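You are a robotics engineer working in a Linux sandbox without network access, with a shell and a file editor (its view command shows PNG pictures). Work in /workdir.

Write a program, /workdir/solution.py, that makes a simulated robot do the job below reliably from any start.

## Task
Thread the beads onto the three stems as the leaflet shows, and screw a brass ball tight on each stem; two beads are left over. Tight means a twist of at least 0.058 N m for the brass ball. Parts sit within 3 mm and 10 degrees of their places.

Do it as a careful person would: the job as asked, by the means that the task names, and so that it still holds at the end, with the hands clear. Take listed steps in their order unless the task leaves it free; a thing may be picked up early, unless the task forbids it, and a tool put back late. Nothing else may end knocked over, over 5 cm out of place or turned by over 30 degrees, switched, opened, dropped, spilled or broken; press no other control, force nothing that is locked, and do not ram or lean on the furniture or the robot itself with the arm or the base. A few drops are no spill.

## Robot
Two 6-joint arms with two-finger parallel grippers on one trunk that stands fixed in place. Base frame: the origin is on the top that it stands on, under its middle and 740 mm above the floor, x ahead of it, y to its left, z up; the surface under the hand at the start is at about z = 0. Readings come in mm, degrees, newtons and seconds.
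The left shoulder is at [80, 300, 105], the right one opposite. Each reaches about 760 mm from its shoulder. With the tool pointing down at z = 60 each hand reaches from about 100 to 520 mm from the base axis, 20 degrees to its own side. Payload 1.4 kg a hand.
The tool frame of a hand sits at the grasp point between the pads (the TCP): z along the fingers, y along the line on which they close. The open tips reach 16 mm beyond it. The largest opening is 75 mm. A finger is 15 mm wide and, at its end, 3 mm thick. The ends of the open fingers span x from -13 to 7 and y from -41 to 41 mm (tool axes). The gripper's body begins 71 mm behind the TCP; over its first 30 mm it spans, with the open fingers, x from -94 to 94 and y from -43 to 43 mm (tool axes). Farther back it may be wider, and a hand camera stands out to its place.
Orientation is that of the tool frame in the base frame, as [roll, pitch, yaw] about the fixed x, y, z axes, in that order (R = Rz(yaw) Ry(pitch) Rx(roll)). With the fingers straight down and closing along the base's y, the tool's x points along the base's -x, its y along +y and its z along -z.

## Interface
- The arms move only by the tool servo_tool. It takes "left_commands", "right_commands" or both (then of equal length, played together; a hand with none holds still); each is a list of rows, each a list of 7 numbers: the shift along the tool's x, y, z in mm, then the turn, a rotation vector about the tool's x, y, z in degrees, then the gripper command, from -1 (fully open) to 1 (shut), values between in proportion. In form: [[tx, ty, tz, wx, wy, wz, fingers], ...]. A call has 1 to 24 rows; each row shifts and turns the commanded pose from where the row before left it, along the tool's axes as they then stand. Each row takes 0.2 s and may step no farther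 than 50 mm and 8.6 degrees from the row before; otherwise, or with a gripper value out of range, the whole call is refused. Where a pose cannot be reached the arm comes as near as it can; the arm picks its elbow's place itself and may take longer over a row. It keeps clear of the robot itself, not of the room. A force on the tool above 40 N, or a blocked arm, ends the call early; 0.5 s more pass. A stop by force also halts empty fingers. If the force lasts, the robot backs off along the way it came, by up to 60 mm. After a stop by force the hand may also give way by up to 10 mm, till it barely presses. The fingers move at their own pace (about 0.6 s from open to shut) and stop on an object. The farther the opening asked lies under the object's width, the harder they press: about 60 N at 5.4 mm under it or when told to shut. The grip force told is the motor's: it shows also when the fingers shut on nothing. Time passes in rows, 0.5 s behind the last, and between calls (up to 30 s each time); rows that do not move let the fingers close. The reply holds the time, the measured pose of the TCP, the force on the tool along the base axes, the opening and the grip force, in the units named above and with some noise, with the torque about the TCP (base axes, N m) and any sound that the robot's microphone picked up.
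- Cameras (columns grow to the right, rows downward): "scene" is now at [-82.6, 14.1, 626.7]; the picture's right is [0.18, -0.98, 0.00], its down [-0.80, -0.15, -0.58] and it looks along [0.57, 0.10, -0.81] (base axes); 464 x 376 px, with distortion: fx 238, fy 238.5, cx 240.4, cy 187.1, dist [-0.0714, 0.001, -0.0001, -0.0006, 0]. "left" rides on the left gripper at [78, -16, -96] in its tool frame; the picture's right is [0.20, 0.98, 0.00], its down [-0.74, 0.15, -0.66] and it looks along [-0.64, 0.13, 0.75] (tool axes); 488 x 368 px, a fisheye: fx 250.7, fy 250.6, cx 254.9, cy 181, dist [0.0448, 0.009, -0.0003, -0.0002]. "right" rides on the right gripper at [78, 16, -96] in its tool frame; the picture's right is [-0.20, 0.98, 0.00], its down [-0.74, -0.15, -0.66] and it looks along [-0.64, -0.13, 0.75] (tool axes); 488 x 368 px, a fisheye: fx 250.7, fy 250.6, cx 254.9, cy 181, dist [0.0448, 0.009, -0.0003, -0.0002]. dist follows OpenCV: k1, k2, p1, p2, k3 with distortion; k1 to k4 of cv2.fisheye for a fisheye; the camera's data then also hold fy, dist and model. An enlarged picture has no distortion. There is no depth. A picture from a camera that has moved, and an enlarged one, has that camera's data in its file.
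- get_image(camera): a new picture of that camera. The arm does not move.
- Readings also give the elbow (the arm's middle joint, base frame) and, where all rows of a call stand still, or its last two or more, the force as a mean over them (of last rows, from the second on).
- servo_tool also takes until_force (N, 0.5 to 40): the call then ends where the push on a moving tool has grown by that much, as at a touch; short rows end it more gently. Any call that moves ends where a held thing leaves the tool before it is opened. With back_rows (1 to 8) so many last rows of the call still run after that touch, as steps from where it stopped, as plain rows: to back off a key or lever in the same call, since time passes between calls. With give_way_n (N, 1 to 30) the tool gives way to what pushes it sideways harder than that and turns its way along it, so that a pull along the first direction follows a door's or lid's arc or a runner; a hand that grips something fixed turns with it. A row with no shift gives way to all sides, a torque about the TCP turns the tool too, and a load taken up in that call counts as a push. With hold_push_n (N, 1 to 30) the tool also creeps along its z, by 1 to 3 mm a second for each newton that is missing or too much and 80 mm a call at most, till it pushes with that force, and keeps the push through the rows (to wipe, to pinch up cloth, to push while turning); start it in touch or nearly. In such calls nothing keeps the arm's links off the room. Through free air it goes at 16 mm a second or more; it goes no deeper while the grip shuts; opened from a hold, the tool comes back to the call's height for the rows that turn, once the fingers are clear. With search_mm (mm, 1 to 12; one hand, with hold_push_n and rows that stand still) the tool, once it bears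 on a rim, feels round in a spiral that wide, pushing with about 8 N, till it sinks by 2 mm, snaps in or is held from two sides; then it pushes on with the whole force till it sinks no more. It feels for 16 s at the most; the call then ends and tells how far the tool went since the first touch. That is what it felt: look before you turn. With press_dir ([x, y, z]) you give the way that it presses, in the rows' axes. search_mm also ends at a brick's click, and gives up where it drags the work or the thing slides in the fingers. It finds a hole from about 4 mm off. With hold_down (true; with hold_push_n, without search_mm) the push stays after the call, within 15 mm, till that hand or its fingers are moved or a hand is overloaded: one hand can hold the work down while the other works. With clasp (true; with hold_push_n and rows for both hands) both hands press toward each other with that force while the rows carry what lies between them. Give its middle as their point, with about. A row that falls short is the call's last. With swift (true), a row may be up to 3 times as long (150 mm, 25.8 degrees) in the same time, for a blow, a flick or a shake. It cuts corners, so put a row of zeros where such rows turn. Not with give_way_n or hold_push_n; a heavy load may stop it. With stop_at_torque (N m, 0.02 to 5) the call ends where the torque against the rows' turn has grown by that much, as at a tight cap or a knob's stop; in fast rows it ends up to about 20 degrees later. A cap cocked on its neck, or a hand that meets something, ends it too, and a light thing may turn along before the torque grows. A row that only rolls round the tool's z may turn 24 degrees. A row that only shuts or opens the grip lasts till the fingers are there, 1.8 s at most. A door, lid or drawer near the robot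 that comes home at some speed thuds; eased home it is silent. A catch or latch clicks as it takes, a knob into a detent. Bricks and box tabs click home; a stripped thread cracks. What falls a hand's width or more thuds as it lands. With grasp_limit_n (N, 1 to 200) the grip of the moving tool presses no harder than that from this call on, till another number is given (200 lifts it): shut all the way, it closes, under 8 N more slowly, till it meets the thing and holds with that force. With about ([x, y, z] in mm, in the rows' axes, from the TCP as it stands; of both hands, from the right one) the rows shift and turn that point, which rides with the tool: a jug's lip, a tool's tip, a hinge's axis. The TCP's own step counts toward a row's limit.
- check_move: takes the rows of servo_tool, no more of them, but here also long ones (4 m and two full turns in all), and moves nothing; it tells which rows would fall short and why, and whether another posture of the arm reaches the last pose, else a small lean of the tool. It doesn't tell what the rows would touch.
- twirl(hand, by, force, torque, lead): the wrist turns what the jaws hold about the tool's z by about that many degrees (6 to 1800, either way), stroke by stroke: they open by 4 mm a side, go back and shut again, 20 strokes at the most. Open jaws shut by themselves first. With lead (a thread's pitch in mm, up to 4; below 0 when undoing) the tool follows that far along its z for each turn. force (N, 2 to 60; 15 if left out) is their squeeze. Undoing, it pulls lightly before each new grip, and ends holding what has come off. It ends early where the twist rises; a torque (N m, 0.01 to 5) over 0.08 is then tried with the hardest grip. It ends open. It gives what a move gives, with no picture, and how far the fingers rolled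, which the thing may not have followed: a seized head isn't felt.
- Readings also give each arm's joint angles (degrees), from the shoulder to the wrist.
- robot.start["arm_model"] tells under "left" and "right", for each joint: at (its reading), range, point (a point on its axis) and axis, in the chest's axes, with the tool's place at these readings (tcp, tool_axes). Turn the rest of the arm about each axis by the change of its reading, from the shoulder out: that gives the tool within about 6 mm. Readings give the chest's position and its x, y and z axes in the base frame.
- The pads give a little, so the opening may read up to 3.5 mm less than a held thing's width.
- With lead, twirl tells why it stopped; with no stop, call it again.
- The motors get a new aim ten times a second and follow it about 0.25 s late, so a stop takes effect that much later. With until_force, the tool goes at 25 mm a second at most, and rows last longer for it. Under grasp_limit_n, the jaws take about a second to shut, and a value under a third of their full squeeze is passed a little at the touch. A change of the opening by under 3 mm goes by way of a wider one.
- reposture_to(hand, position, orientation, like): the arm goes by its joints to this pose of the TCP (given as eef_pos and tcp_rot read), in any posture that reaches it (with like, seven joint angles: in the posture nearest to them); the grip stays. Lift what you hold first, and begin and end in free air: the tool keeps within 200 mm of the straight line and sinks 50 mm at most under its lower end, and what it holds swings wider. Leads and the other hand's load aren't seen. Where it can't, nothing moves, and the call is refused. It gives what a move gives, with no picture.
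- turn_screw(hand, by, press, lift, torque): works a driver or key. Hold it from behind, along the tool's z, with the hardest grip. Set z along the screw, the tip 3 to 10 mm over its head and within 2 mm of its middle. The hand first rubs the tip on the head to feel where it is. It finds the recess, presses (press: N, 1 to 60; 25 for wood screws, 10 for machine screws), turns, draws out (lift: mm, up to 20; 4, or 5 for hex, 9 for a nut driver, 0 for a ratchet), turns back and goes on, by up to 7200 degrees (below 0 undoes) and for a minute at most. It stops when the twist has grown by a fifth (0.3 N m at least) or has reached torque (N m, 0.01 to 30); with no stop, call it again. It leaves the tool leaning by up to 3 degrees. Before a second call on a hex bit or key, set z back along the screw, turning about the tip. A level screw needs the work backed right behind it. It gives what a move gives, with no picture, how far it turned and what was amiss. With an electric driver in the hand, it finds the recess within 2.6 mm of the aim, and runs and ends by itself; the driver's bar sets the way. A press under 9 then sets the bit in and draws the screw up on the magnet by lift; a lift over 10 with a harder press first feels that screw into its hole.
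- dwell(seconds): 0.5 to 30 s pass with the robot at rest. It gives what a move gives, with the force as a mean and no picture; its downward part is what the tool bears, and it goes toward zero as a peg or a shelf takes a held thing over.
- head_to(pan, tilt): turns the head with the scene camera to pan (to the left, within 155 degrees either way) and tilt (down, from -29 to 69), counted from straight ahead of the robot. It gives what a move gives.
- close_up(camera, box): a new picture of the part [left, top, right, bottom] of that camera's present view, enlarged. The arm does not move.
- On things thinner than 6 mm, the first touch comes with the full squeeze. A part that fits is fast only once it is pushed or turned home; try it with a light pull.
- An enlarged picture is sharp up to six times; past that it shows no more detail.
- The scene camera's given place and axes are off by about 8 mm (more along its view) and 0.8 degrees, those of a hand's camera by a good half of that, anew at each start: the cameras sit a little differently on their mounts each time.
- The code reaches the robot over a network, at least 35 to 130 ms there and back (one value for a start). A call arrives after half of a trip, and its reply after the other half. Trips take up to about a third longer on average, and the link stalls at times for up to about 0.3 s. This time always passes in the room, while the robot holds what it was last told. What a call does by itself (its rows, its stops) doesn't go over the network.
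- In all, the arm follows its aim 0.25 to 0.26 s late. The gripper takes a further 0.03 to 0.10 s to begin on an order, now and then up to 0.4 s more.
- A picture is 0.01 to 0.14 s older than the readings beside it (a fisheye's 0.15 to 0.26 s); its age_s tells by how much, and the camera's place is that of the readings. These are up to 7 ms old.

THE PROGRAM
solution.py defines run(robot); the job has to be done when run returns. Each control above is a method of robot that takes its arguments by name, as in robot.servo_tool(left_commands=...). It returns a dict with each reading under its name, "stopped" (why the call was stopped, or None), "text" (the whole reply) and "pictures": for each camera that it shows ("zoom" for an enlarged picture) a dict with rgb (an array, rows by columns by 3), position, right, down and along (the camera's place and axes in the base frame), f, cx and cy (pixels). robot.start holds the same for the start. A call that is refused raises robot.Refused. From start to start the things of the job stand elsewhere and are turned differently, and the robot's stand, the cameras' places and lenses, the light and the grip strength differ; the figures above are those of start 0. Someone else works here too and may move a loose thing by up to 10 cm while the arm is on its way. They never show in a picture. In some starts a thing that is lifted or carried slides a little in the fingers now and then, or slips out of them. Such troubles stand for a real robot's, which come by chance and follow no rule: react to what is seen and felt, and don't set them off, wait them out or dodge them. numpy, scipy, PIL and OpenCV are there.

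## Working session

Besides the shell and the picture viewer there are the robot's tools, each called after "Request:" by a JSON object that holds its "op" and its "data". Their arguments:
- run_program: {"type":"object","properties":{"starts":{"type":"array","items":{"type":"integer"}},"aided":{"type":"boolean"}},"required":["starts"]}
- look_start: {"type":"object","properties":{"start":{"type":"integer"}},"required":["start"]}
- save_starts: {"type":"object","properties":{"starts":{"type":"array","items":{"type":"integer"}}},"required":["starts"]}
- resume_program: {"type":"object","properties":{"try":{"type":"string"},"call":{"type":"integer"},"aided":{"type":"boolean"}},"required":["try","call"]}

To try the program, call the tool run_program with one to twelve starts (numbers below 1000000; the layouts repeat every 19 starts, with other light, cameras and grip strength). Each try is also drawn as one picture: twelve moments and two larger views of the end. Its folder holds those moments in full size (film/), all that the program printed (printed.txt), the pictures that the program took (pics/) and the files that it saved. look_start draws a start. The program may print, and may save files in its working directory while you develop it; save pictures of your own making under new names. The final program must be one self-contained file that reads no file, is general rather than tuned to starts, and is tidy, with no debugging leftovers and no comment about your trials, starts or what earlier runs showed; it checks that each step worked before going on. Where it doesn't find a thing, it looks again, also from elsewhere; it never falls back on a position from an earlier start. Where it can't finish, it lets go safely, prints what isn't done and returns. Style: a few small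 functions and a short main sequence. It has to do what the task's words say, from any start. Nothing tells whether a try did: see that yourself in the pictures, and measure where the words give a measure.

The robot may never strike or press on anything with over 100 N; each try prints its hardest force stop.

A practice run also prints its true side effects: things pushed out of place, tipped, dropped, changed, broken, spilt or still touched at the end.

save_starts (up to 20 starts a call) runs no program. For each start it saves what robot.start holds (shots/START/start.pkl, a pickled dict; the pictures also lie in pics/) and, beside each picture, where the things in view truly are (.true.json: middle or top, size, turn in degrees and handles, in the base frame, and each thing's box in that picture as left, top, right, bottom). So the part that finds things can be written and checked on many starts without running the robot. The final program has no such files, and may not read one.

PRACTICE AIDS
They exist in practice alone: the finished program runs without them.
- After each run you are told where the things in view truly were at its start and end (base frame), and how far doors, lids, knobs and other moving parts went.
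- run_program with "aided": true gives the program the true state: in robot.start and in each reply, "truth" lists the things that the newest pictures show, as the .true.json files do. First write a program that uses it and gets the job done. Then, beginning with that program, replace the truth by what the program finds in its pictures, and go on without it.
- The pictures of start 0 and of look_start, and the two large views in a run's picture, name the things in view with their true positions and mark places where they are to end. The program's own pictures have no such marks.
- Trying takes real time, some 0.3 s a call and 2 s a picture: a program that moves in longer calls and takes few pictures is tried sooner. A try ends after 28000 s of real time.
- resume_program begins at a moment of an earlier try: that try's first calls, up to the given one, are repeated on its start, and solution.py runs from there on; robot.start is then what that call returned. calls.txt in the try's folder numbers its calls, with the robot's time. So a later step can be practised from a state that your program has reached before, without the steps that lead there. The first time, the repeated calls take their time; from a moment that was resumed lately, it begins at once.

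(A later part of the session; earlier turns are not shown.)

```bash
cd /workdir && cat src/d_* src/e_*
```

```text
# ---------------------------------------------------------------- what the cameras look for

STEM_TIPS = np.array([[0, 56, 133.5], [0, 0, 146], [0, -56, 116.5]])  # left, middle, right; in the base's frame
BOARD_TOP, BASE_TOP = 12, 36
LEVELS = np.array([BASE_TOP, BOARD_TOP, 0])
SLAB = rounded(grid((-35.1, 35.1), (-87.6, 87.6), (BOARD_TOP + 2.4, BASE_TOP - 2.4)), 2.4)
RODS = [lathe([(1.9, BASE_TOP), (1.9, z - 1.5), (0.6, z)], 16) + [x, y, 0] for x, y, z in STEM_TIPS]


def fingertips(width):
    """The last 26 mm of both fingers, in the tool's frame."""
    corners = [(7, 0.2, 16), (7, 3.1, 16), (-4.2, 0.2, 16), (-4.2, 3.8, 16), (7, 0.2, 0), (-19.3, 0.2, 0),
               (7, 0.7, -10), (7, 7.8, -10), (-28.8, 0.7, -10), (-28.8, 8.5, -10)]
    return [(np.array(corners) + width / 2 * Y) * [1, side, 1] for side in (-1, 1)]


def finger_roots(width):
    corners = np.vstack([grid((9, -32), (-2, 9), [-7]), grid((9, -95), (-2, 30), [-70])])
    return [(corners + width / 2 * Y) * [1, side, 1] for side in (-1, 1)]


def close_up(robot, camera, lens, points):
    """An enlarged picture of points that are given in the camera's frame."""
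    pixels = project(lens, points)
    size = lens["rgb"].shape[1::-1]
    low, high = np.clip(pixels.min(0), 0, np.subtract(size, 30)), np.clip(pixels.max(0), 30, size)
    return robot.close_up(camera=camera, box=[int(v) for v in (*low, *high)])["pictures"]["zoom"]


def hand_picture(arm, points, margin):
    """An enlarged picture of points in the room."""
    return close_up(arm.robot, arm.side, arm.lens, apply(inv(arm.camera()), rounded(points, margin)))


def finger_mask(arm, picture, tips=True):
    solids = finger_roots(arm.width) + (fingertips(arm.width) if tips else [])
    return cv2.dilate(cover(picture, [apply(inv(arm.mount()), s) for s in solids]), np.ones((7, 7)))


def calibrate_mount(arm):
    """Learn how the hand's camera sits on the gripper from the fingertips' outlines."""
    picture = hand_picture(arm, apply(arm.tool(), grid([0], (-arm.width / 2, arm.width / 2), [8])), 14)

    def place(errors, masks):
        poses = [inv(arm.mount(errors))] * 2
        return (poses, [cover(picture, [apply(poses[0], s) for s in finger_roots(arm.width)])] * 2) if masks else poses
    errors, spread, found = track(picture, [(s, darker) for s in fingertips(arm.width)], place, arm.errors, arm.spread, (70, 25, 8, 3, 2))
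    show(picture, "mount", found, errors[15:])  #DEV
    if found.min() > 0.5:
        spread[MOUNT_SHIFT, MOUNT_SHIFT] += 0.4 ** 2 * np.eye(3)
        arm.errors, arm.spread = errors, spread
    return found.min() > 0.5


def calibrate_on_base(arm, base, reaches=(20, 8, 3, 2), hiding=()):
    """Learn the errors of the arm's readings from the outline of the base and its stems."""
    picture = hand_picture(arm, apply(base, np.vstack([SLAB[::84], STEM_TIPS])), 10 + reaches[0] / 2)
    hidden = finger_mask(arm, picture) | cover(picture, [apply(inv(arm.camera()), points) for points in hiding])
    errors, spread = arm.errors.copy(), arm.spread + np.diag(ERROR_DRIFT ** 2)
    errors[PLAY] = spread[PLAY] = spread[:, PLAY] = 0
    spread[PLAY, PLAY] = np.diag(ERROR_SIGMAS[PLAY] ** 2)

    def place(errors, masks):
        poses = [inv(arm.camera(errors)) @ base] * 4
        return (poses, [hidden] * 4) if masks else poses
    errors, spread, found = track(picture, [(SLAB, darker)] + [(rod, differs) for rod in RODS], place, errors, spread, reaches)
    show(picture, "base", found, arm.tool(errors=errors)[:3, 3] - arm.tool()[:3, 3])  #DEV
    fits = found[0] > (0.45 if (found[1:] > 0.6).any() else 0.7) and not (found[1:] < 0.25).any()
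    if fits:
        arm.errors, arm.spread = errors, spread
    return fits
SHOWN = []  #DEV
def show(picture, tag, *values):  #DEV
    import os; os.makedirs("fits", exist_ok=True); im = picture["rgb"][..., ::-1].copy()  #DEV
    for u, g in zip(*DEBUG): cv2.circle(im, tuple(np.round(u * 16).astype(int)), 12, (0, 255, 0) if g else (0, 0, 255), -1, cv2.LINE_AA, 4)  #DEV
    DEBUG.clear(); SHOWN.append(tag); cv2.imwrite(f"fits/{len(SHOWN):03d}_{tag.replace(' ', '_')}.jpg", im); print("   fit", len(SHOWN), tag, *values)  #DEV


# ---------------------------------------------------------------- beads and balls

def bulge(radius, height, face, n=11):
    """Profile of a bead whose side is an ellipse's arc that ends in two flat faces of radius face."""
    reach = np.degrees(np.arccos(face / radius))
    return arc(radius, height / 2 / np.sin(np.radians(reach)), -reach, reach, n)


FACES = {"disc": 8.9, "round": 5.75, "barrel": 6.2, "double-cone": 5.5}  # radii of the flat ends
SOLIDS = {  # convex solids about the point to grip, z along the hole
    "disc": [lathe(bulge(12.3, 10.9, FACES["disc"]))],
    "round": [lathe(bulge(10.3, 17.4, FACES["round"], 15))],
    "barrel": [lathe(bulge(7.95, 24.9, FACES["barrel"], 7))],
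    "double-cone": [lathe([(FACES["double-cone"], -9.4), (10.9, -2.6), (10.9, 2.6), (FACES["double-cone"], 9.4)])],
    "cube": [rounded(grid(*[(-6.7, 6.7)] * 3), 1.2)],
    "ball": [lathe(arc(8.9, 8.9, n=19)), lathe([(6.8, -15.9), (6.8, -8.8)])],
}
POINTS = {shape: np.vstack(solids) for shape, solids in SOLIDS.items()}
BOTTOM, TOP = ({shape: side * (side * points[:, 2]).max() for shape, points in POINTS.items()} for side in (-1, 1))
WIDTHS = {shape: 2 * points[:, 0].max() for shape, points in POINTS.items()}
THREADED = {"disc": 12, "round": 14, "barrel": 16, "double-cone": 14, "cube": 14, "ball": 4}  # mm of stem inside a part when it is let go
BALL = ("brass", "ball")
STACKS = [  # the leaflet's beads for the left, middle and right stem, from the bottom up
    [("orange", "disc"), ("teal", "round"), ("yellow", "barrel"), ("white", "round"), ("red", "double-cone")],
    [("blue", "barrel"), ("white", "cube"), ("red", "round"), ("teal", "barrel"), ("yellow", "double-cone")],
    [("teal", "disc"), ("blue", "cube"), ("yellow", "round"), ("white", "disc"), ("orange", "round")],
]
KIT = sum(STACKS, []) + [BALL] * 3 + [("teal", "double-cone"), ("red", "barrel")]


def rings(shape):
    """The circles on a part's ends, each with the least cosine at which its end must face the eye for it to show."""
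    top = -BOTTOM[shape]
    if shape == "ball":
        return [(lathe([(radius, -top)]), 0.2) for radius in (6.8, 2)]
    circles = ([(FACES[shape], top, 0.12)] if shape in FACES else []) + [(3.6, top, 0.15), (2.6, top - 1, 0.55)]
    return [(lathe([(radius, side * height)]), least) for side in (-1, 1) for radius, height, least in circles]


RINGS = {shape: rings(shape) for shape in SOLIDS}


def may_look(kind, colour):
    """Whether a part may show this colour; brass mirrors yellow or orange."""
    return kind[0] == colour or kind == BALL and colour in ("yellow", "orange")


class Thing:
    def __init__(self, kind, pose, score=0):
        self.kind, self.shape, self.pose, self.score = kind, kind[1], pose, score

    @property
    def centre(self):
        return self.pose[:3, 3]

    def extent(self, way):
        return (POINTS[self.shape] @ self.pose[:3, :3].T @ way).max()

    def settle(self):
        """Rest a thing that was seen nearly level on the nearest surface; returns how far above it it was seen."""
        up = self.pose[2, :3]
        leanings = np.abs(up) if self.shape == "cube" else np.r_[norm(up[:2]), norm(up[:2]), abs(up[2]) + (self.shape == "ball")]
        self.pose = self.pose @ frame(rotation=swing(up * (leanings > 0.2), up))
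        rise = min(self.centre[2] - self.extent(-UP) - LEVELS, key=abs)
        self.pose = shifted(self.pose, -rise * UP)
        return rise


def resting_turns(shape):
    """Orientations in which a thing may lie: the upright one first, and any first part of the rest evenly spread."""
    if shape == "cube":
        return np.array([turn(yaw * UP) @ turn(90 * side) for side in (0 * X, X, Y) for yaw in range(0, 90, 6)])
    height, around = (np.arange(60 if shape == "ball" else 900)[:, None] * [0.7548777, 0.5698403] % 1).T
    tilts = 83 * (height > 0) if shape == "ball" else np.degrees(np.arccos(1 - height))
    return turn(np.outer(360 * around, UP)) @ turn(np.outer(tilts, Y))


RESTING = {shape: resting_turns(shape) for shape in SOLIDS}


def in_line(eye, place, height):
    """The point at a height that is in line with a place as seen from eye."""
    return eye + (place - eye) * (height - eye[2]) / (place - eye)[..., 2:]


def resting_poses(shape, eye, place, level):
    """Poses in which a thing may rest on a level, in line with a place as seen from eye."""
    return frame(in_line(eye, place, level - (POINTS[shape] @ RESTING[shape][:, 2].T).min(0)[:, None]), RESTING[shape])


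def colour_masks(picture, scale):
    """For each colour, the pixels that show it; scale is in pixels a mm."""
    red, green, blue = np.moveaxis(log_colours(picture, max(0.7, 0.2 * scale)), -1, 0)
    u, v = red - green, blue - green
    around = cv2.medianBlur(np.ascontiguousarray(picture["rgb"][..., 2]), min(int(55 * scale), 254) | 1)
    warm = u > 0.42 - 0.1 * np.minimum(v + 0.5, 0)
    return {"blue": v > 0.28, "teal": (u < -0.2) & (v <= 0.28), "red": warm & (v > -0.45 * u), "orange": warm & (v <= -0.45 * u),
            "yellow": ~warm & (v < -0.6), "white": (blue > np.log(around + 12.0) + 0.2) & (np.hypot(u, v + 0.05) < 0.27)}


def patches(mask, scale):
    """Middles of the bead-sized patches in a mask; holes and highlights are filled, but a mere fringe is no patch."""
    filled = cv2.morphologyEx(np.uint8(mask), cv2.MORPH_CLOSE, np.ones((int(1.5 * scale) | 1,) * 2))
    cv2.drawContours(filled, cv2.findContours(filled, cv2.RETR_EXTERNAL, cv2.CHAIN_APPROX_NONE)[0], -1, 1, -1)
    depth = cv2.distanceTransform(np.pad(filled, 1), cv2.DIST_L2, 5)[1:-1, 1:-1]
    while depth.max() > 4 * scale:
        middle, radius = np.array(np.unravel_index(depth.argmax(), depth.shape)[::-1]), depth.max()
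        cv2.circle(depth, middle, int(radius + 9 * scale), 0, -1)
        if mask[cv2.circle(np.zeros_like(filled), middle, int(0.8 * radius), 1, -1) > 0].mean() > 0.3:
            yield middle


def ray(picture, pixels):
    """Directions, in the camera's frame and of unit depth, of an enlarged picture's pixels."""
    pixels = np.asarray(pixels, float)
    return np.concatenate([(pixels - [picture["cx"], picture["cy"]]) / picture["f"], np.ones_like(pixels[..., :1])], -1)


def on_plane(picture, camera, pixels, height):
    return in_line(camera[:3, 3], apply(camera, ray(picture, pixels)), height)


def features(shape, pose):
    """The outlines that a thing shows in this pose in the camera's frame, its silhouette first."""
    eye = inv(pose)[:3, 3]
    return SOLIDS[shape] + [ring for ring, least in RINGS[shape] if unit(eye - ring[0] * UP)[2] * np.sign(ring[0, 2]) > least]


def masks_for(picture, shape, pose, hidden, count):
    """What hides each outline; the ball's collar also lies behind its sphere."""
    masks = [hidden] * count
    if shape == "ball" and count == 2:
        masks[1] = hidden | cover(picture, [apply(pose, SOLIDS[shape][0])])
    return masks


def edge_maps(picture, blur):
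    """For each of twelve directions, how well each pixel fits an edge across it: below 0 where there is none."""
    slopes = np.stack(np.gradient(log_colours(picture, blur), axis=(1, 0)), -1)
    strength = np.moveaxis(norm(slopes @ np.float32(arc(1, 1, 0, 165, 12).T), axis=2), -1, 0) * blur
    shading = np.array([cv2.GaussianBlur(s, (0, 0), 3 * blur) for s in strength])
    strength = np.maximum(strength - np.maximum(np.roll(strength, 6, axis=0), shading), 0)
    return 1.25 * strength / (strength + 0.025) - 0.35


def edge_samples(picture, hidden, shape, pose):
    """Directions, rows and columns in the edge maps along a thing's outlines; a line that two outlines share counts once."""
    scale, outlines, kept = picture["f"] / pose[2, 3], features(shape, pose), np.empty((0, 4))
    for points, mask in zip(outlines, masks_for(picture, shape, pose, hidden, len(outlines))):
        line = np.hstack(outline(picture, points, pose, mask, scale / (1 + (np.ptp(points, axis=0).max() < 8)))[1:])
        kept = np.vstack([kept, line[(cdist(line[:, :2], kept[:, :2]) > 0.6 * scale).all(1)]])
    columns, rows = np.round(kept[:, :2]).astype(int).T
    return np.round(np.degrees(np.arctan2(kept[:, 3], kept[:, 2])) / 15).astype(int) % 12, rows, columns


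def slide(picture, windows, hidden, shape, pose, spread):
    """Slide a thing's outlines over the edge maps as the spread of its place allows; returns the best score and pose."""
    slopes = picture["f"] / pose[2, 3] * np.c_[np.eye(2), -pose[:2, 3] / pose[2, 3]]
    steps = 2 * (np.indices(windows.shape[-2:]).reshape(2, -1)[::-1] - windows.shape[-1] // 2)
    pulls = inv(slopes @ spread[:3, :3] @ slopes.T) @ steps
    scores = windows[edge_samples(picture, hidden, shape, pose)].sum(0).ravel() - (steps * pulls).sum(0) / 2
    return scores.max(), shifted(pose, spread[:3, :3] @ slopes.T @ pulls[:, scores.argmax()])


def refine(picture, hidden, shape, pose, spread):
    """Fit a thing's pose in the camera's frame to the picture's edges, which glossy rims shift alike over long stretches."""
    solids = [(points, differs) for points in features(shape, pose)]

    def place(state, masks):
        now = frame(pose[:3, 3] + state[:3], turn(state[3:]) @ pose[:3, :3])
        return ([now] * len(solids), masks_for(picture, shape, now, hidden, len(solids))) if masks else [now] * len(solids)
    return place(track(picture, solids, place, np.zeros(6), spread / 50, (4, 3, 2), 4)[0], False)[0]


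def recognise(picture, camera, hidden, guesses, sigmas, faith, enough):
    """What the thing in a picture may be, likeliest first, each with a score of about the mm of outline found.

    guesses holds for each kind the poses that it may roughly have; all are tried only if the first ones don't score enough.
    The very first has the expected tilt, which adds faith to the score.
    sigmas tells how far the thing may lie from the best of them, in mm along and in degrees about each axis.
    """
    axes = np.kron(np.eye(2), camera[:3, :3].T)
    spread = axes * np.square(sigmas) @ axes.T
    scale = picture["f"] / (inv(camera) @ next(iter(guesses.values()))[0])[2, 3]
    reach, maps = 2 * int(3.5 * scale), edge_maps(picture, max(0.7, 0.2 * scale))
    windows = np.pad(maps, [(0, 0), (reach, reach), (reach, reach)])
    windows = np.lib.stride_tricks.sliding_window_view(windows, (2 * reach + 1,) * 2, axis=(1, 2))[..., ::2, ::2]

    def best_fit(kind, poses):
        shape = kind[1]
        tried = [slide(picture, windows, hidden, shape, pose, spread) for pose in poses]
        starts = [(tried[0][1], 0.003), (tried[0][1], 1)] + [(pose, 1) for _, pose in sorted(tried[1:], key=lambda t: -t[0])[:5]]
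        fits = np.array([refine(picture, hidden, shape, slide(picture, windows, hidden, shape, pose, spread)[1], spread * np.repeat([1, ease], 3))
                         for pose, ease in starts])
        scores = [maps[edge_samples(picture, hidden, shape, pose)].sum() for pose in fits]
        scores += faith * np.exp(-100 * (1 - (fits[:, :3, 2] @ poses[0, :3, 2]) ** 2))
        return Thing(kind, camera @ fits[scores.argmax()], scores.max())
    for count in (150, None):
        things = sorted((best_fit(kind, inv(camera) @ poses[:count]) for kind, poses in guesses.items()), key=lambda thing: -thing.score)
        if things[0].score >= enough:
            break
    return things
```

```bash
cd /workdir && cat src/f_* src/g_*
```

```text
# ---------------------------------------------------------------- the table as a whole

BASE_HALF, BOARD_HALF, BOARD_MIDDLE = np.array([37.5, 90]), np.array([130, 290]), 35 * X  # in the base's frame
PEGS = np.vstack([grid((-60, -7, 46), (-245, -190, -135, 135, 190, 245), [0]), grid([99], (-135, 135), [0])])
LEAFLET_LEAN = 28
ON_TABLE = (10, 10, 6, 20, 20, 20)  # mm and degrees by which a loose thing may differ from a guess at its pose
FAINT, CLEAR = 2, 20  # scores that a thing must reach in the scene camera's and in a hand camera's picture
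PLAN_SCALE, PLAN_HEIGHT, PLAN_CORNER, PLAN_SIZE = 2, 18, np.array([590, 540]), (2160, 1080)


def plan_view(pictures, camera):
    """Enlarged pictures from one camera pose, joined as if that camera looked straight down; also what they miss."""
    cy, cx = PLAN_SCALE * (PLAN_CORNER - camera[:2, 3])
    plan = {"position": camera[:3, 3], "right": -Y, "down": -X, "along": -UP, "cx": cx, "cy": cy,
            "f": PLAN_SCALE * (camera[2, 3] - PLAN_HEIGHT), "rgb": np.zeros((*PLAN_SIZE[::-1], 3), np.uint8)}
    ways = ray(plan, np.moveaxis(np.indices(PLAN_SIZE[::-1])[::-1], 0, -1)) @ (inv(camera) @ camera_pose(plan))[:3, :3].T
    missed = np.ones(PLAN_SIZE[::-1], np.uint8)
    for picture in pictures:
        pixels = project(picture, 1000 * ways)
        inside = ((pixels > 0) & (pixels < np.array(picture["rgb"].shape[1::-1]) - 1)).all(-1) & (missed > 0)
        plan["rgb"][inside], missed[inside] = sample(picture["rgb"], pixels)[inside], 0
    return plan, missed


def dark_block(plan):
    """The middle of the darkest patch of the base's size in the plan."""
    light = cv2.blur(log_colours(plan).mean(-1), (PLAN_SCALE * 180, PLAN_SCALE * 85))
    return min(grid(range(200, 440, 3), range(-250, 250, 3), [0]), key=lambda at: light[tuple(np.int32(PLAN_SCALE * (PLAN_CORNER - at[:2])))])


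def fit_base(picture, camera, middle, hidden):
    """The base's pose, and the camera's pose corrected so that the base stands level on the table; None if it isn't there."""
    def base(state):
        return frame(middle * [1, 1, 0] + state[:3], turn(state[3:]))

    def place(state, masks):
        poses = [inv(camera) @ base(state)] * 4
        return (poses, [hidden] * 4) if masks else poses
    solids = [(SLAB, darker)] + [(rod, differs) for rod in RODS]
    state, _, found = track(picture, solids, place, np.zeros(6), np.diag([10, 10, 7, 0.8, 0.8, 8]) ** 2, (50, 20, 8, 3, 2))
    show(picture, "scene base", found, state)  #DEV
    level = base(state * [1, 1, 0, 0, 0, 1])
    return (level, level @ inv(base(state)) @ camera) if found[0] > 0.6 else None


def leaflet_foot(plan, base):
    """The frame at the middle of the leaflet's lower edge, x pointing behind it."""
    places = on_plane(plan, camera_pose(plan), np.moveaxis(np.indices(PLAN_SIZE[::-1])[::-1], 0, -1), 0)
    local, colours = apply(inv(base), places), log_colours(plan)
    neutral = (colours[..., 2] - colours[..., 0] > -0.25) & (local[..., 0] > 180) & (np.abs(local[..., 1]) < 330) & plan["rgb"].any(-1)
    neutral = cv2.morphologyEx(np.uint8(neutral), cv2.MORPH_OPEN, np.ones((3, 40 * PLAN_SCALE)))
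    columns = np.flatnonzero(neutral.any(0))
    if len(columns) < 200 * PLAN_SCALE:
        return base @ frame(200 * X)
    edge = places[len(neutral) - 1 - neutral[::-1, columns].argmax(0), columns]
    dx, dy, x, y = cv2.fitLine(np.float32(edge[:, :2]), cv2.DIST_L1, 0, 0.01, 0.01).ravel()
    edge = edge[np.abs((edge - [x, y, 0]) @ [dy, -dx, 0]) < 4]
    return frame(edge.mean(0) * [1, 1, 0], turn(np.degrees(np.arctan(-dx / dy)) * UP))


def cropped(picture, mask, middle, half):
    left, top = np.maximum(np.int32(middle) - half, 0)
    part = np.s_[top:top + 2 * half, left:left + 2 * half]
    return {**picture, "rgb": picture["rgb"][part], "cx": picture["cx"] - left, "cy": picture["cy"] - top}, mask[part]


def prism(pose, half=(0, 0), radius=0, top=0):
    return inv(pose), np.array(half), radius, top


OWN_BODY = [prism(frame(), radius=55, top=700)] + [prism(frame([60, y, 0]), *size) for y in (-300, 300) for size in (((0, 0), 22, 150), ((36, 100), 3, 8))]


class Table:
    """What stands where: the base and its stacks, the board, the leaflet and the loose things."""

    def __init__(self):
        self.base = self.board = frame(300 * X)  # only to keep clear of, until they have been seen
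        self.leaflet, self.eye = frame(500 * X), None
        self.stacks = [[], [], []]
        self.sightings = []  # for each loose thing, what it may be, likeliest first

    def surface(self, place):
        """The height of what a thing at this place stands on."""
        if (np.abs(apply(inv(self.base), place)[:2]) < BASE_HALF).all():
            return BASE_TOP
        return BOARD_TOP * (np.abs(apply(inv(self.board), place)[:2] - BOARD_MIDDLE[:2]) < BOARD_HALF).all()

    def levels(self, eye, place, margin):
        """The levels on which a thing may rest that is in line with a place as seen from eye."""
        for level in LEVELS:
            around = [self.surface(point) for point in in_line(eye, place, level + 12) + lathe([(margin, 0)], 8)]
            if max(around) >= level:
                yield level
            if min(around) >= level:
                return

    def parts_left(self):
        left = KIT.copy()
        for thing in sum(self.stacks, []):
            left.remove(thing.kind)
        return left

    def guesses(self, colour, eye, places, margin):
        """For each part that may show this colour, the poses in which it may rest in line with one of these places."""
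        kinds = [kind for kind in self.parts_left() if may_look(kind, colour)] or [(colour, "round")]
        rests = [(place, level) for place in places for level in self.levels(eye, place, margin)]
        return {kind: np.stack([resting_poses(kind[1], eye, *rest) for rest in rests], 1).reshape(-1, 4, 4) for kind in kinds}

    def tip(self, stem):
        return apply(self.base, STEM_TIPS[stem])

    def stack_top(self, stem):
        return BASE_TOP + sum(TOP[thing.shape] - BOTTOM[thing.shape] for thing in self.stacks[stem])

    def next_place(self, stem, shape):
        """Where the next part for a stem belongs, in the base's frame."""
        return np.array([*STEM_TIPS[stem, :2], self.stack_top(stem) - BOTTOM[shape]])

    def threaded(self):
        return [apply(self.base @ thing.pose, POINTS[thing.shape]) for stack in self.stacks for thing in stack]

    def clearance(self, points, but=None):
        """How far points lie from the nearest obstacle, up to 25 mm; but is a loose thing or a stem's number to leave out."""
        prisms = [*OWN_BODY, prism(self.board @ frame(BOARD_MIDDLE), BOARD_HALF, 0.5, BOARD_TOP), prism(self.base, BASE_HALF, 3, BASE_TOP),
                  prism(self.leaflet @ frame(rotation=turn(LEAFLET_LEAN * Y)) @ frame(100 * X), (100, 225), 4, 320)]
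        prisms += [prism(self.board @ frame(place), radius=4, top=BOARD_TOP + 9) for place in PEGS]
        prisms += [prism(self.base @ frame(STEM_TIPS[stem] * [1, 1, 0]), radius=15, top=max(STEM_TIPS[stem, 2], self.stack_top(stem)) + 2)
                   for stem in range(3) if stem != but]
        prisms += [prism(frame(s[0].centre), radius=15, top=s[0].extent(UP) + 2) for s in self.sightings if but not in s]
        room = np.minimum(points[..., 2], 25)
        x, y, z = np.moveaxis(points, -1, 0).copy()
        for inverse, half, radius, top in prisms:
            near = np.abs(inverse[1, 0] * x + inverse[1, 1] * y + inverse[1, 3]) < half[1] + radius + 25
            near &= inverse[2, 0] * x + inverse[2, 1] * y + inverse[2, 2] * z + inverse[2, 3] < top + 25
            local = apply(inverse, points[near])
            beside = np.abs(local[:, :2]) - half
            beside = norm(np.maximum(beside, 0), axis=1) + np.minimum(beside.max(1), 0) - radius
            room[near] = np.minimum(room[near], np.maximum(beside, local[:, 2] - top))
        return room

    def note_things(self, plan, hidden):
        """Replace what is known of the loose things by what a plan shows, wherever it shows the table."""
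        camera = camera_pose(plan)
        leaflet = apply(self.leaflet, grid((0, 300), (-240, 240), [0]))
        plate = apply(self.base, grid([-38], (-30, 30), (16, 32)))
        hidden = hidden | cover(plan, [apply(inv(camera), points) for points in (leaflet, plate, *self.threaded())])
        unclear = cv2.dilate(hidden, np.ones((12 * PLAN_SCALE,) * 2))
        self.sightings = [s for s in self.sightings if sample(unclear, project(plan, apply(inv(camera), [[s[0].centre]]))).any()]
        for colour, mask in colour_masks(plan, PLAN_SCALE).items():
            for middle in patches(mask & (hidden == 0), PLAN_SCALE):
                guesses = self.guesses(colour, camera[:3, 3], [on_plane(plan, camera, middle, PLAN_HEIGHT)], 3)
                picture, mask = cropped(plan, hidden, middle, 35 * PLAN_SCALE)
                self.add(recognise(picture, camera, mask, guesses, ON_TABLE, faith=4, enough=-np.inf))

    def loose(self, kind):
        """The loose things of a kind, by the likeliest match of all sightings to the parts that are left."""
        left = self.parts_left()
        options = [[next((t for t in s if t.kind == k), None) for s in self.sightings] for k in left]
        scores = np.array([[thing.score if thing else 0 for thing in row] for row in options])
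        return [options[i][j] for i, j in zip(*linear_sum_assignment(-scores)) if left[i] == kind and scores[i, j] > FAINT]

    def forget(self, thing):
        self.sightings = [s for s in self.sightings if thing not in s]

    def add(self, things):
        """Note a sighting; of two at one place the clearer one stays."""
        for thing in things:
            thing.settle()
        rivals = [s for s in self.sightings if norm((s[0].centre - things[0].centre)[:2]) < 13]
        if things[0].score > max([FAINT] + [s[0].score for s in rivals]):
            self.sightings = [s for s in self.sightings if s not in rivals] + [things]


# ---------------------------------------------------------------- planning

PAD_MIDDLE = np.array([0, 0, 9.0])  # in the tool's frame
PAD_POINTS = grid(np.arange(-7.5, 9, 1.5), [0], np.arange(9, 18, 1.3))
PAD_MARGINS = (PAD_POINTS @ [[-1, 0, 0.73], [0, 0, 0], [0, -1, -0.73]] + [7, 16, 14.7]).min(1)  # to the pad's nearest edge
LEANS, YAWS = np.arange(-40, 41, 5), np.arange(-180, 180, 10)
SQUEEZE, GAP = 15, 8  # N of grip; mm between a stem's tip and the part that waits above it
STROKE = 120  # degrees by which the hand turns a ball between two grips
SIGHT = unit(np.array([-0.29, 0, 1]))  # the middle of what a hand's camera sees beside the fingers, in the tool's frame
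Way = namedtuple("Way", "cost arm tool width")


def hand_points(width):
    """Points on the hand in the tool's frame, and the room that each should keep."""
    fingers = [(x, side * (width / 2 + y), z) for z in (16, 11, 5, -2, -10, -20, -32, -45, -58) for side in (-1, 1)
               for x in np.linspace(7, z - 20.2, int((27 - z) / 14) + 2) for y in (0, np.interp(z, (-70, -10, 16), (30, 8.5, 3.5)))]
    points = np.vstack([fingers, grid(np.linspace(-94, 94, 11), np.linspace(-43, 43, 5), (-71, -101)), grid((-20, 20), (-64, 64), (-71, -85)),
                        lathe([(32, z) for z in range(-110, -240, -25)], 8) - 44 * X])
    return points, np.interp(points[:, 2], (-70, -30, 16), (11, 6, 1.2))


def room_for(table, tools, width, but=None):
    """By how many mm the hand clears the obstacles at these tool poses, beyond the room that it should keep."""
    points, room = hand_points(width)
    return (table.clearance(apply(tools, points), but) - room).min(-1)


def reach_cost(arm, *poses):
    """A cost that grows as any of these tool poses brings a joint near its limit."""
    q, margin = arm.joints_for(poses[0])
    for pose in poses[1:]:
        margin = np.minimum(margin, arm.joints_for(pose, q)[1])
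    return np.where(margin > 3, 12 / np.maximum(margin, 3) + (arm.reach(poses[0]) / 350) ** 3, np.inf)


def way_cost(arm, tools):
    """A cost that grows with the way from where the tool is now."""
    steps = inv(arm.tool()) @ tools
    return norm(steps[..., :3, 3], axis=-1) / 400 + norm(rotvec(steps[..., :3, :3]), axis=-1) / 200


def approach(tools):
    """Tool poses from which the hand looks at a thing and comes down on it."""
    return frame(tools[..., :3, 3] - 15 * tools[..., :3, 2] + 35 * UP, tools[..., :3, :3])


def grasp_turns(thing):
    """Tool orientations whose fingers close across a thing's hole."""
    axes = thing.pose[:3, :3]
    lead = axes[:, 0] if abs(axes[2, 2]) > 0.99 else axes[:, 2]
    turns = leaning(*grid(YAWS + np.degrees(np.arctan2(lead[1], lead[0])), LEANS).T)
    along = np.abs(turns[:, :, 1] @ axes)
    across = along[:, 2] < (0.55 if thing.shape in ("round", "ball") else 0.15)
    return turns[across & ((along.max(1) > 0.99) | (thing.shape != "cube"))]


def grasp_for(arm, table, thing, rotation):
    """The best place of the pads and opening of the fingers for taking a thing in this orientation."""
    usable = PAD_MARGINS > (-1.6 if thing.shape == "cube" else 2.3)
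    tools = frame(thing.centre - PAD_POINTS[usable] @ rotation.T, rotation)
    costs = 0.15 * (7 - PAD_MARGINS[usable]) ** 2
    for spare, penalty in ((14, 0), (6, 4)):
        width = WIDTHS[thing.shape] + spare
        room = np.minimum(room_for(table, tools, width, thing), room_for(table, tools, WIDTHS[thing.shape], thing))
        best = np.argmin(costs + 1e3 * (room < 0))
        if min(room[best], room_for(table, approach(tools[best]), width, thing)) >= 0:
            return Way(costs[best] + penalty, arm, tools[best], width)


def upright(shape, grip):
    """The tool's pose about a thing that it holds (grip: the thing in the tool's frame), the thing standing on end."""
    if shape != "ball" and grip[2, 2] > 0:
        grip = grip @ frame(rotation=turn(180 * X))
    yaw = yaw_of(inv(grip))
    return frame(rotation=turn(((yaw + 45) % 90 - 45 - yaw if shape == "cube" else -yaw) * UP)) @ inv(grip)


def lean_of(tool):
    return np.degrees(np.arctan2(-tool[2, 0], -tool[2, 2]))


def yaw_of(tool):
    return np.degrees(np.arctan2(-tool[0, 1], tool[1, 1]))


def over_stem(arm, table, shape, grip, stem):
    """Tool poses, one for each yaw, that stand a held part on a stem's tip, and a cost for each."""
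    tools = frame(table.tip(stem) - BOTTOM[shape] * UP, table.base[:3, :3] @ turn(YAWS[:, None] * UP)) @ upright(shape, grip)
    lowest = shifted(tools, -THREADED[shape] * UP)
    room = room_for(table, lowest, WIDTHS[shape] + 12, stem)
    costs = reach_cost(arm, lowest, shifted(tools, 40 * UP)) + np.where((room > 1) & (2 < lean_of(tools[0]) < 42), 3 / (1 + np.abs(room)), np.inf)
    endwise = np.abs(tools[:, :3, 1] @ table.base[:3, 0])  # the camera sees the base best from its long side
    return tools, costs + 3 * endwise ** 4 + 3 * (shape == "cube") * (YAWS % 90 != 0)


def around_ball(table, stem, yaws):
    """Tool poses that have the ball on a stem between the pads."""
    turns = leaning(yaws, 25)
    return frame(table.tip(stem) + 10 * UP - turns @ PAD_MIDDLE, turns)


def best_stroke(arms, table, stem):
    """The arm that turns the ball on a stem best, and the yaw at which its strokes end."""
    tools = around_ball(table, stem, YAWS)
    room = room_for(table, tools, WIDTHS["ball"] + 12, stem)
    costs = np.array([reach_cost(arm, tools) + np.where(room > 2, 3 / (1 + np.abs(room)), np.inf) + way_cost(arm, tools).min() for arm in arms])
    costs = np.lib.stride_tricks.sliding_window_view(costs, STROKE // 10 + 1, axis=1).max(-1)
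    side, first = np.unravel_index(costs.argmin(), costs.shape)
    return arms[side], YAWS[first]


def viewpoints(arms, table, place, distance, slant):
    """Arms and tool poses from which a hand's camera sees a place at about this slant, each from a new side."""
    turns, options = leaning(*grid(YAWS[::2], LEANS[::2]).T), []
    for arm in arms:
        tools = frame(place - turns @ (arm.mount()[:3, 3] + distance * SIGHT), turns)
        sights = place - np.arange(30, 130, 10)[:, None] * (turns @ SIGHT)[:, None]
        free = (room_for(table, tools, 75) > 12) & (table.clearance(sights + 25 * UP).min(1) > 3)
        costs = reach_cost(arm, tools) + way_cost(arm, tools) + np.abs(angle(turns @ SIGHT, -UP) - slant) / 10
        options += zip(costs[free & (costs < np.inf)], itertools.repeat(arm), tools[free & (costs < np.inf)])
    while options:
        _, arm, tool = min(options, key=lambda option: option[0])
        options = [option for option in options if angle(option[2][:3, :3] @ SIGHT, tool[:3, :3] @ SIGHT) > 25]
        yield arm, tool


def free_spot(arm, table):
    """A level place with nothing around it where the arm can lean its hand either way."""
    spots = np.array([(x, y, table.surface([x, y, 0])) for x in range(130, 440, 15) for y in range(-390, 391, 15)], float)
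    rings = spots[:, None] + lathe([(radius, 3) for radius in (8, 16, 24, 32)], 16)
    free = (table.clearance(rings) > 2.4).all(1) & (table.clearance(rings - 6 * UP) < 0).all(1)
    crowding = -table.clearance(spots[:, None] + lathe([(60, 25), (90, 40), (120, 40)], 16)).mean(1)
    costs = np.abs(norm((spots - arm.points[0])[:, :2], axis=1) - 240) + 0.1 * norm(spots - table.base[:3, 3], axis=1) + 20 * crowding
    return spots[np.argmin(costs + 1e4 * ~free)]


def landings(shape):
    """Tilts at which a part may be set down and the mm that it may fall, less well as the list goes on: on end, lying, anyhow."""
    tipping = np.degrees(np.arctan(FACES.get(shape, 7) / -BOTTOM[shape]))
    return [(tipping * np.array([0, -0.35, 0.35, -0.55, 0.55, -0.72, 0.72]), 1.5), (np.array([-90, 90, -80, 80]), 1.5), (np.arange(-170, 180, 20), 20)]


def on_spot(arm, table, shape, grip, spot, tilts, fall):
    """Tool poses that set a held part down at these tilts, and a cost for each; if it is to lie, its foot should point at the arm."""
    poses = frame(rotation=turn(np.outer(tilts, Y))) @ upright(shape, grip)
    points, room = hand_points(WIDTHS[shape] + 10)
    heights = 1 - apply(poses @ grip, POINTS[shape])[..., 2].min(1)
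    falls = np.maximum((room - apply(poses, points)[..., 2]).max(1) + 0.1 - heights, 0)
    tools = frame(spot + (heights + falls)[:, None] * UP, turn(YAWS[:, None] * UP)[:, None]) @ poses
    outward = (tools @ grip)[..., :3, 2] @ unit((spot - arm.points[0]) * [1, 1, 0])
    costs = falls + np.minimum(np.abs(tilts), 30) / 6 + 30 * (np.abs(tilts) > 45) * (1 - (outward if shape == "ball" else np.abs(outward)))
    costs = np.where((room_for(table, tools, WIDTHS[shape] + 10) > 0) & (falls < fall), costs + reach_cost(arm, tools, approach(tools)), np.inf)
    return tools.reshape(-1, 4, 4), costs.ravel()


def ways(arms, table, thing, placings, leans):
    """The ways to take a thing for which placings(arm, grip) offers a pose, roughly the best first."""
    turns = grasp_turns(thing)
    tools = frame(thing.centre - turns @ PAD_MIDDLE, turns)
    lean = np.array([lean_of(upright(thing.shape, inv(tool) @ thing.pose)) for tool in tools])
    costs = np.where((lean >= leans[0]) & (lean <= leans[1]), np.minimum(((lean - 20) / 10) ** 2, 4) + 6 * np.abs(turns[:, :, 1] @ thing.pose[:3, 2]), np.inf)
    options = [option for arm in arms for option in zip(costs + reach_cost(arm, tools, approach(tools)) + way_cost(arm, tools),
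                                                        itertools.repeat(arm), turns) if option[0] < np.inf]
    known, found = {}, []
    for cost, arm, rotation in sorted(options, key=lambda option: option[0]):
        key = arm, *np.round(thing.pose[:3, 2] @ rotation * 15)
        way = known.get(key, 0) < np.inf and grasp_for(arm, table, thing, rotation)
        if way and key not in known:
            known[key] = placings(arm, inv(way.tool) @ thing.pose)[1].min()
        if way and known[key] < np.inf:
            found.append(way._replace(cost=way.cost + cost + known[key]))
        if len(found) == 25:
            yield from sorted(found, key=lambda way: way.cost)
            found = []
    yield from sorted(found, key=lambda way: way.cost)


def plans(arms, table, thing, stem):
    """Ways to take a thing: those that lead to its stem first, then those that only lay it better."""
    yield from ways(arms, table, thing, lambda arm, grip: over_stem(arm, table, thing.shape, grip, stem), (7, 36))
    spots = {arm: free_spot(arm, table) for arm in arms}
    for landing in landings(thing.shape)[:2]:
        yield from ways(arms, table, thing, lambda arm, grip: on_spot(arm, table, thing.shape, grip, spots[arm], *landing), (-90, 90))


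def route(arm, table, goal):
    """Joint waypoints to goal, over the lowest raised poses that keep the hand and what it holds clear, also of the shoulder."""
    points = np.vstack([hand_points(arm.width)[0], PAD_MIDDLE + lathe(arc(16, 16, n=5), 8)])

    def raised(q, height):
        tool = arm.tool(q)
        tool = shifted(tool, max(height - tool[2, 3], 0) * UP + max(190 - arm.reach(tool), 0) * arm.outward(tool))
        return np.clip(arm.joints_for(tool, q)[0], *(arm.limits + [3, -3]).T)

    def room(a, b):
        return table.clearance(apply(arm.tool(np.linspace(a, b, 40)), points)).min()
    options = []
    for height in (0, 80, 120, 160, 190, 220, 260, 300):
        first, second = raised(arm.q, height), raised(goal, height)
        options.append((min(room(first, second), 14) + min(room(arm.q, first), 0) + min(room(second, goal), 0), [first, second, goal]))
        if options[-1][0] >= 14:
            break
    return max(options, key=lambda option: round(option[0]))[1]
```

```bash
cd /workdir && cat src/h_* src/i_*
```

```text
# ---------------------------------------------------------------- moves

SHOULDER = np.eye(6)[1]


class Setback(Exception):
    """A step that didn't work."""


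def move(arm, waypoints, pace=40, rest=6):
    stopped = arm.follow(waypoints, pace, rest)
    if not stopped and norm((arm.forward(arm.q) - arm.forward(waypoints[-1]))[:3, 3]) > (12 if rest else 35):
        stopped = "the arm fell short of its aim"
        arm.aim_here()
    if stopped:
        raise Setback(stopped)


def travel(arm, table, tool):
    """Go to a tool pose, around the obstacles."""
    goal, margin = arm.joints_for(tool)
    if margin < 0:
        raise Setback("a pose is out of reach")
    arm.aim_here()
    way = route(arm, table, goal)
    for before, q, after in zip([arm.q, *way], way, way[1:]):
        if min(norm(q - before), norm(after - q)) > 1:
            move(arm, [q], rest=0)
    move(arm, [goal])


def straight(arm, tool, pace=12):
    """Go to a tool pose along a straight line."""
    start = arm.tool()
    shares = np.linspace(0, 1, int(norm((tool - start)[:3, 3]) / pace) + 2)[1:, None]
    poses = frame(start[:3, 3] + shares * (tool - start)[:3, 3], turn(shares * rotvec(tool[:3, :3] @ start[:3, :3].T)) @ start[:3, :3])
    q, margins = arm.joints_for(poses, arm.q)
    if margins.min() < -20:
        raise Setback("a pose is out of reach")
    move(arm, np.clip(q, *arm.limits.T), pace + 1)


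def nudge(arm, point, goal, tolerance):
    """Bring a point of the tool to goal, mostly by the wrist, which moves most finely; returns whether it got there."""
    ease = np.array([0.02, 0.01, 0.03, 1, 1, 0])
    for _ in range(5):
        miss = (goal - apply(arm.tool(), point)) / tolerance
        print("   nudge", miss * tolerance)  #DEV
        if norm(miss) < 1:
            return True
        slopes = jacobian(lambda q: apply(arm.tool(q), point) / tolerance, arm.q)
        stopped = arm.creep(ease * (slopes.T @ np.linalg.solve(slopes * ease @ slopes.T + 0.02 * np.eye(3), miss)))
        if stopped:
            raise Setback(stopped)
    return norm((goal - apply(arm.tool(), point)) / tolerance) < 2


def lower(arm, point, height):
    """Lower a point of the tool by the shoulder alone, which keeps it in line, until it is there or something bears it."""
    def step():
        return (height - apply(arm.tool(), point)[2]) / arm.slopes(arm.q)[2, 1] * SHOULDER
    stopped = arm.follow([arm.q + step()], pace=4, rest=3)
    for _ in range(2):
        print("   lowered", apply(arm.tool(), point)[2] - height, (arm.aim - arm.q - arm.lead(arm.q, 1))[1])  #DEV
        if not stopped and step()[1] > 0.2 and (arm.aim - arm.q - arm.lead(arm.q, 1))[1] < 0.8:
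            stopped = arm.creep(step())
    if stopped:
        raise Setback(stopped)


def swivel(arm, table, stem, yaw, **options):
    """Swing the hand about the ball on a stem to this yaw; returns whether the twist rose on the way."""
    yaws = np.linspace(yaw_of(arm.tool()), yaw, int(abs(yaw - yaw_of(arm.tool())) / 6.8) + 2)[1:]
    stopped = arm.follow(arm.joints_for(around_ball(table, stem, yaws), arm.q)[0], **options)
    if stopped and "torque" not in stopped:
        raise Setback(stopped)
    return bool(stopped)


def park(arm, table):
    """Stand aside, out of the other arm's way and of the scene camera's view."""
    side = np.sign(arm.points[0, 1])
    tool = frame([195, 534 * side, 220], leaning(60 * side, 20))
    if norm((arm.tool() - tool)[:3, 3]) > 30:
        travel(arm, table, tool)


def make_way(arms, arm, table):
    park(arms[arm is arms[0]], table)


def can_reach(arms, arm, table, *tools):
    """Whether the arm, once the other has made way, can go through these tool poses and a little nearer to itself."""
    if any(arm.shuns(tool) for tool in tools):
        return False
    make_way(arms, arm, table)
    tools = np.array(tools)
    first, *others = arm.joints_for(np.vstack([tools, shifted(tools, -7 * arm.outward(tools) - 3 * UP)[::-1]]))[0]
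    free = arm.can_follow([*route(arm, table, first), *others])
    if not free:
        arm.shunned.append(tools[-1])
    return free


@contextlib.contextmanager
def trying(arm, tool):
    """If what follows ends in a setback, the arm shuns this tool pose from then on."""
    try:
        yield
    except Setback:
        arm.shunned.append(tool)
        raise


def shut_on(arm, shape, squeeze=SQUEEZE):
    """Close the fingers gently and check that a thing of this shape's width is between them."""
    before = arm.width
    arm.set_width(0, grasp_limit_n=squeeze)
    print("   shut", shape, arm.width, arm.reply[arm.side + "_grip_force"])  #DEV
    if not -4.3 < arm.width - WIDTHS[shape] < 2.2:
        arm.set_width(before)
        raise Setback(f"the fingers didn't close on the {shape}")


# ---------------------------------------------------------------- looks

def survey(arms, table):
    """Find the base, the leaflet and the loose things with the scene camera."""
    robot = arms[0].robot
    for arm in arms:
        park(arm, table)
    lens = robot.get_image(camera="scene")["pictures"]["scene"]
    eye = camera_pose(lens) if table.eye is None else table.eye

    def zoom(middle, half):
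        return close_up(robot, "scene", lens, apply(inv(eye), middle + grid((-1, 1), (-1, 1), (-1, 1)) * half))
    tiles = [zoom(middle, (125, 185, 0)) for middle in grid((190, 400), (330, 0, -330), [10])]
    middle = dark_block(plan_view(tiles, eye)[0])
    picture = zoom(middle + 60 * UP, (65, 125, 65))
    found = fit_base(picture, eye, middle, np.zeros(picture["rgb"].shape[:2], np.uint8))
    if not found:
        raise Setback("the base is not to be seen")
    plan, missed = plan_view(tiles, found[1])
    if table.eye is None:
        table.board, table.leaflet = found[0], leaflet_foot(plan, found[0])
    table.base, table.eye = found
    table.note_things(plan, missed | cover(plan, [apply(inv(camera_pose(plan)), limb) for arm in arms for limb in arm.limbs()]))
    print("survey", table.base[:3, 3], rotvec(table.base[:3, :3]), len(table.sightings), [(s[0].kind, s[0].centre.round(), round(s[0].score), round(angle(s[0].pose[:3, 2], UP))) for s in table.sightings])  #DEV
    import os; os.makedirs("fits", exist_ok=True); SHOWN.append("plan"); cv2.imwrite(f"fits/{len(SHOWN):03d}_plan.jpg", plan["rgb"][..., ::-1])  #DEV


def visit(arms, table, place, distance, slant, count=1):
    """Bring a hand's camera to so many viewpoints of a place, one after the other; yields the arm."""
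    reachable = ((arm, tool) for arm, tool in viewpoints(arms, table, place, distance, slant) if can_reach(arms, arm, table, tool))
    for arm, tool in itertools.islice(reachable, count):
        with trying(arm, tool):
            travel(arm, table, tool)
        yield arm


def look_around(arms, table):
    """Look for the loose things anew, by the scene camera and then all over the table by the hands'; yields after each look."""
    yield survey(arms, table)
    for place in sorted(grid((160, 320, 480), range(-340, 341, 170), [10]), key=lambda place: norm(place - table.base[:3, 3])):
        for arm in visit(arms, table, place, 330, 20):
            yield table.note_things(*plan_view([hand_picture(arm, place + grid((-80, 80), (-85, 85), [0]), 12)], arm.camera()))


def calibrate(arm, table):
    """Learn how the arm's readings err, from its own fingertips and from the base seen from several sides."""
    side = np.sign(arm.points[0, 1])
    travel(arm, table, frame([300, 300 * side, 220], leaning(0, 40)))
    mounts = views = 0
    for width in (70, 50, 60, 40):
        if mounts < 2:
            arm.set_width(width)
            mounts += calibrate_mount(arm)
    for yaw, distance, height, lean in ((50, 120, 200, 25), (75, 170, 130, 35), (20, 100, 210, 20), (45, 20, 200, 25), (35, 140, 190, 30), (60, 90, 200, 25)):
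        tool = frame(table.base[:3, 3] + turn(-side * yaw * UP) @ [-distance, 0, height], leaning(-side * yaw, lean))
        if views < 4 and arm.joints_for(tool)[1] > 3:
            travel(arm, table, tool)
            views += calibrate_on_base(arm, table.base, (20, 8, 3, 2) if views else (70, 25, 8, 3, 2), table.threaded())
    print("calibrated", arm.side, mounts, views, arm.errors)  #DEV
    if not mounts or views < 3:
        raise Setback(f"the {arm.side} hand's camera doesn't make out its fingers and the base")


def sight_base(arm, table):
    """Check that the base is where it was, and correct the arm's errors by it."""
    hiding = table.threaded() + ([apply(arm.tool() @ arm.held.pose, 1.15 * POINTS[arm.held.shape])] if arm.held else [])
    if not any(calibrate_on_base(arm, table.base, reaches, hiding) for reaches in ((16, 8, 3, 2), (6, 3, 2), (30, 12, 6, 3, 2))):
        raise Setback("the base is not where it was")


def look_at(arm, table, thing):
    """Renew a thing's sighting from close by; returns it (empty if nothing is there) and how far above its resting place it is seen."""
    picture, camera = hand_picture(arm, [thing.centre], 35), arm.camera()
    scale, hidden = picture["f"] / apply(inv(camera), thing.centre)[2], finger_mask(arm, picture)
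    seen = [(on_plane(picture, camera, middle, thing.centre[2]), colour) for colour, mask in colour_masks(picture, scale).items()
            for middle in patches(mask & (hidden == 0), scale)]

    def aside(place):
        return norm(np.cross(place - thing.centre, unit(thing.centre - camera[:3, 3])))
    place, colour = min([s for s in seen if aside(s[0]) < 25], default=(thing.centre, thing.kind[0]),
                        key=lambda s: aside(s[0]) + 25 * (not may_look(thing.kind, s[1])))
    places = [place] + [thing.centre] * bool(aside(place) > 4)
    things = recognise(picture, camera, hidden, table.guesses(colour, camera[:3, 3], places, 18), ON_TABLE, faith=4, enough=62)
    sketch(picture, camera, things[0], "look", len(seen), things[0].centre - thing.centre, round(angle(things[0].pose[:3, 2], UP)), [(" ".join(t.kind), round(t.score)) for t in things])  #DEV
    CHECK(arm, things[0], "look", thing)  #DEV
    table.forget(thing)
    if things[0].score < CLEAR:
        return [], 0
    rise = things[0].settle()
    table.add(things)
    return things, np.clip(rise, -5, 6)


def look_in_hand(arm):
    """Measure anew how the held part lies between the pads, if it is clearly seen; returns whether it is."""
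    held = arm.held
    picture, camera = hand_picture(arm, [apply(arm.tool(), held.centre)], 24), arm.mount()
    near = int(camera[1, 3] > 0)
    hidden = cv2.dilate(cover(picture, [apply(inv(camera), solids(arm.width)[near]) for solids in (fingertips, finger_roots)]), np.ones((7, 7)))
    rotation, play = held.pose[:3, :3], {"round": 15, "ball": 15, "disc": 6, "cube": 1}.get(held.shape, 3)
    if held.shape == "cube":
        rotation = rotation @ swing(np.round(rotation[1] * 0.75), rotation[1])
    turns = turn(np.outer(sorted(range(-176, 180, 4), key=abs), Y)) @ rotation
    others = RESTING["round"][np.abs(RESTING["round"][:, 1, 2]) < play / 15]
    centres = (held.centre + np.outer((0, -3.5, 3.5), unit(held.centre - camera[:3, 3]))) * [1, 0, 1] + 0.2 * Y
    guesses = np.vstack([frame(centres, turns[:, None]).reshape(-1, 4, 4), frame(centres[0], others[:0 if held.shape == "cube" else None])])
    thing = recognise(picture, camera, hidden, {held.kind: guesses}, (4, 0.3, 4, play, 15, play), faith=12, enough=55)[0]
    CHECK(arm, thing, "hand", held)  #DEV
    sketch(picture, camera, thing, "in hand", round(thing.score), thing.centre, "moved", thing.centre - held.centre, round(angle(thing.pose[:3, 2], held.pose[:3, 2]), 1))  #DEV
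    if thing.score > CLEAR:
        arm.held = thing
    return thing.score > CLEAR


def on_stem(arm, table, kind, place):
    """The part that the hand's camera sees near a place on a stem, or None; both are in the base's frame."""
    picture, camera = hand_picture(arm, [apply(table.base, place)], 24), inv(table.base) @ arm.camera()
    guesses = frame(place, RESTING[kind[1]][:15 if kind[1] == "cube" else 1])
    thing = recognise(picture, camera, finger_mask(arm, picture), {kind: guesses}, (1.5, 1.5, 3, 6, 6, 20), faith=4, enough=-np.inf)[0]
    sketch(picture, camera, thing, "on stem", round(thing.score), thing.centre - place)  #DEV
    return thing if thing.score > 1.8 * CLEAR else None
def sketch(picture, camera, thing, tag, *values):  #DEV
    pose = inv(camera) @ thing.pose; none = np.zeros(picture["rgb"].shape[:2], np.uint8)  #DEV
    pixels = np.vstack([outline(picture, points, pose, none, 6)[1] for points in features(thing.shape, pose)])  #DEV
    DEBUG[:] = [pixels, np.ones(len(pixels))]; show(picture, tag, *values)  #DEV
def CHECK(*a): pass  #DEV
```

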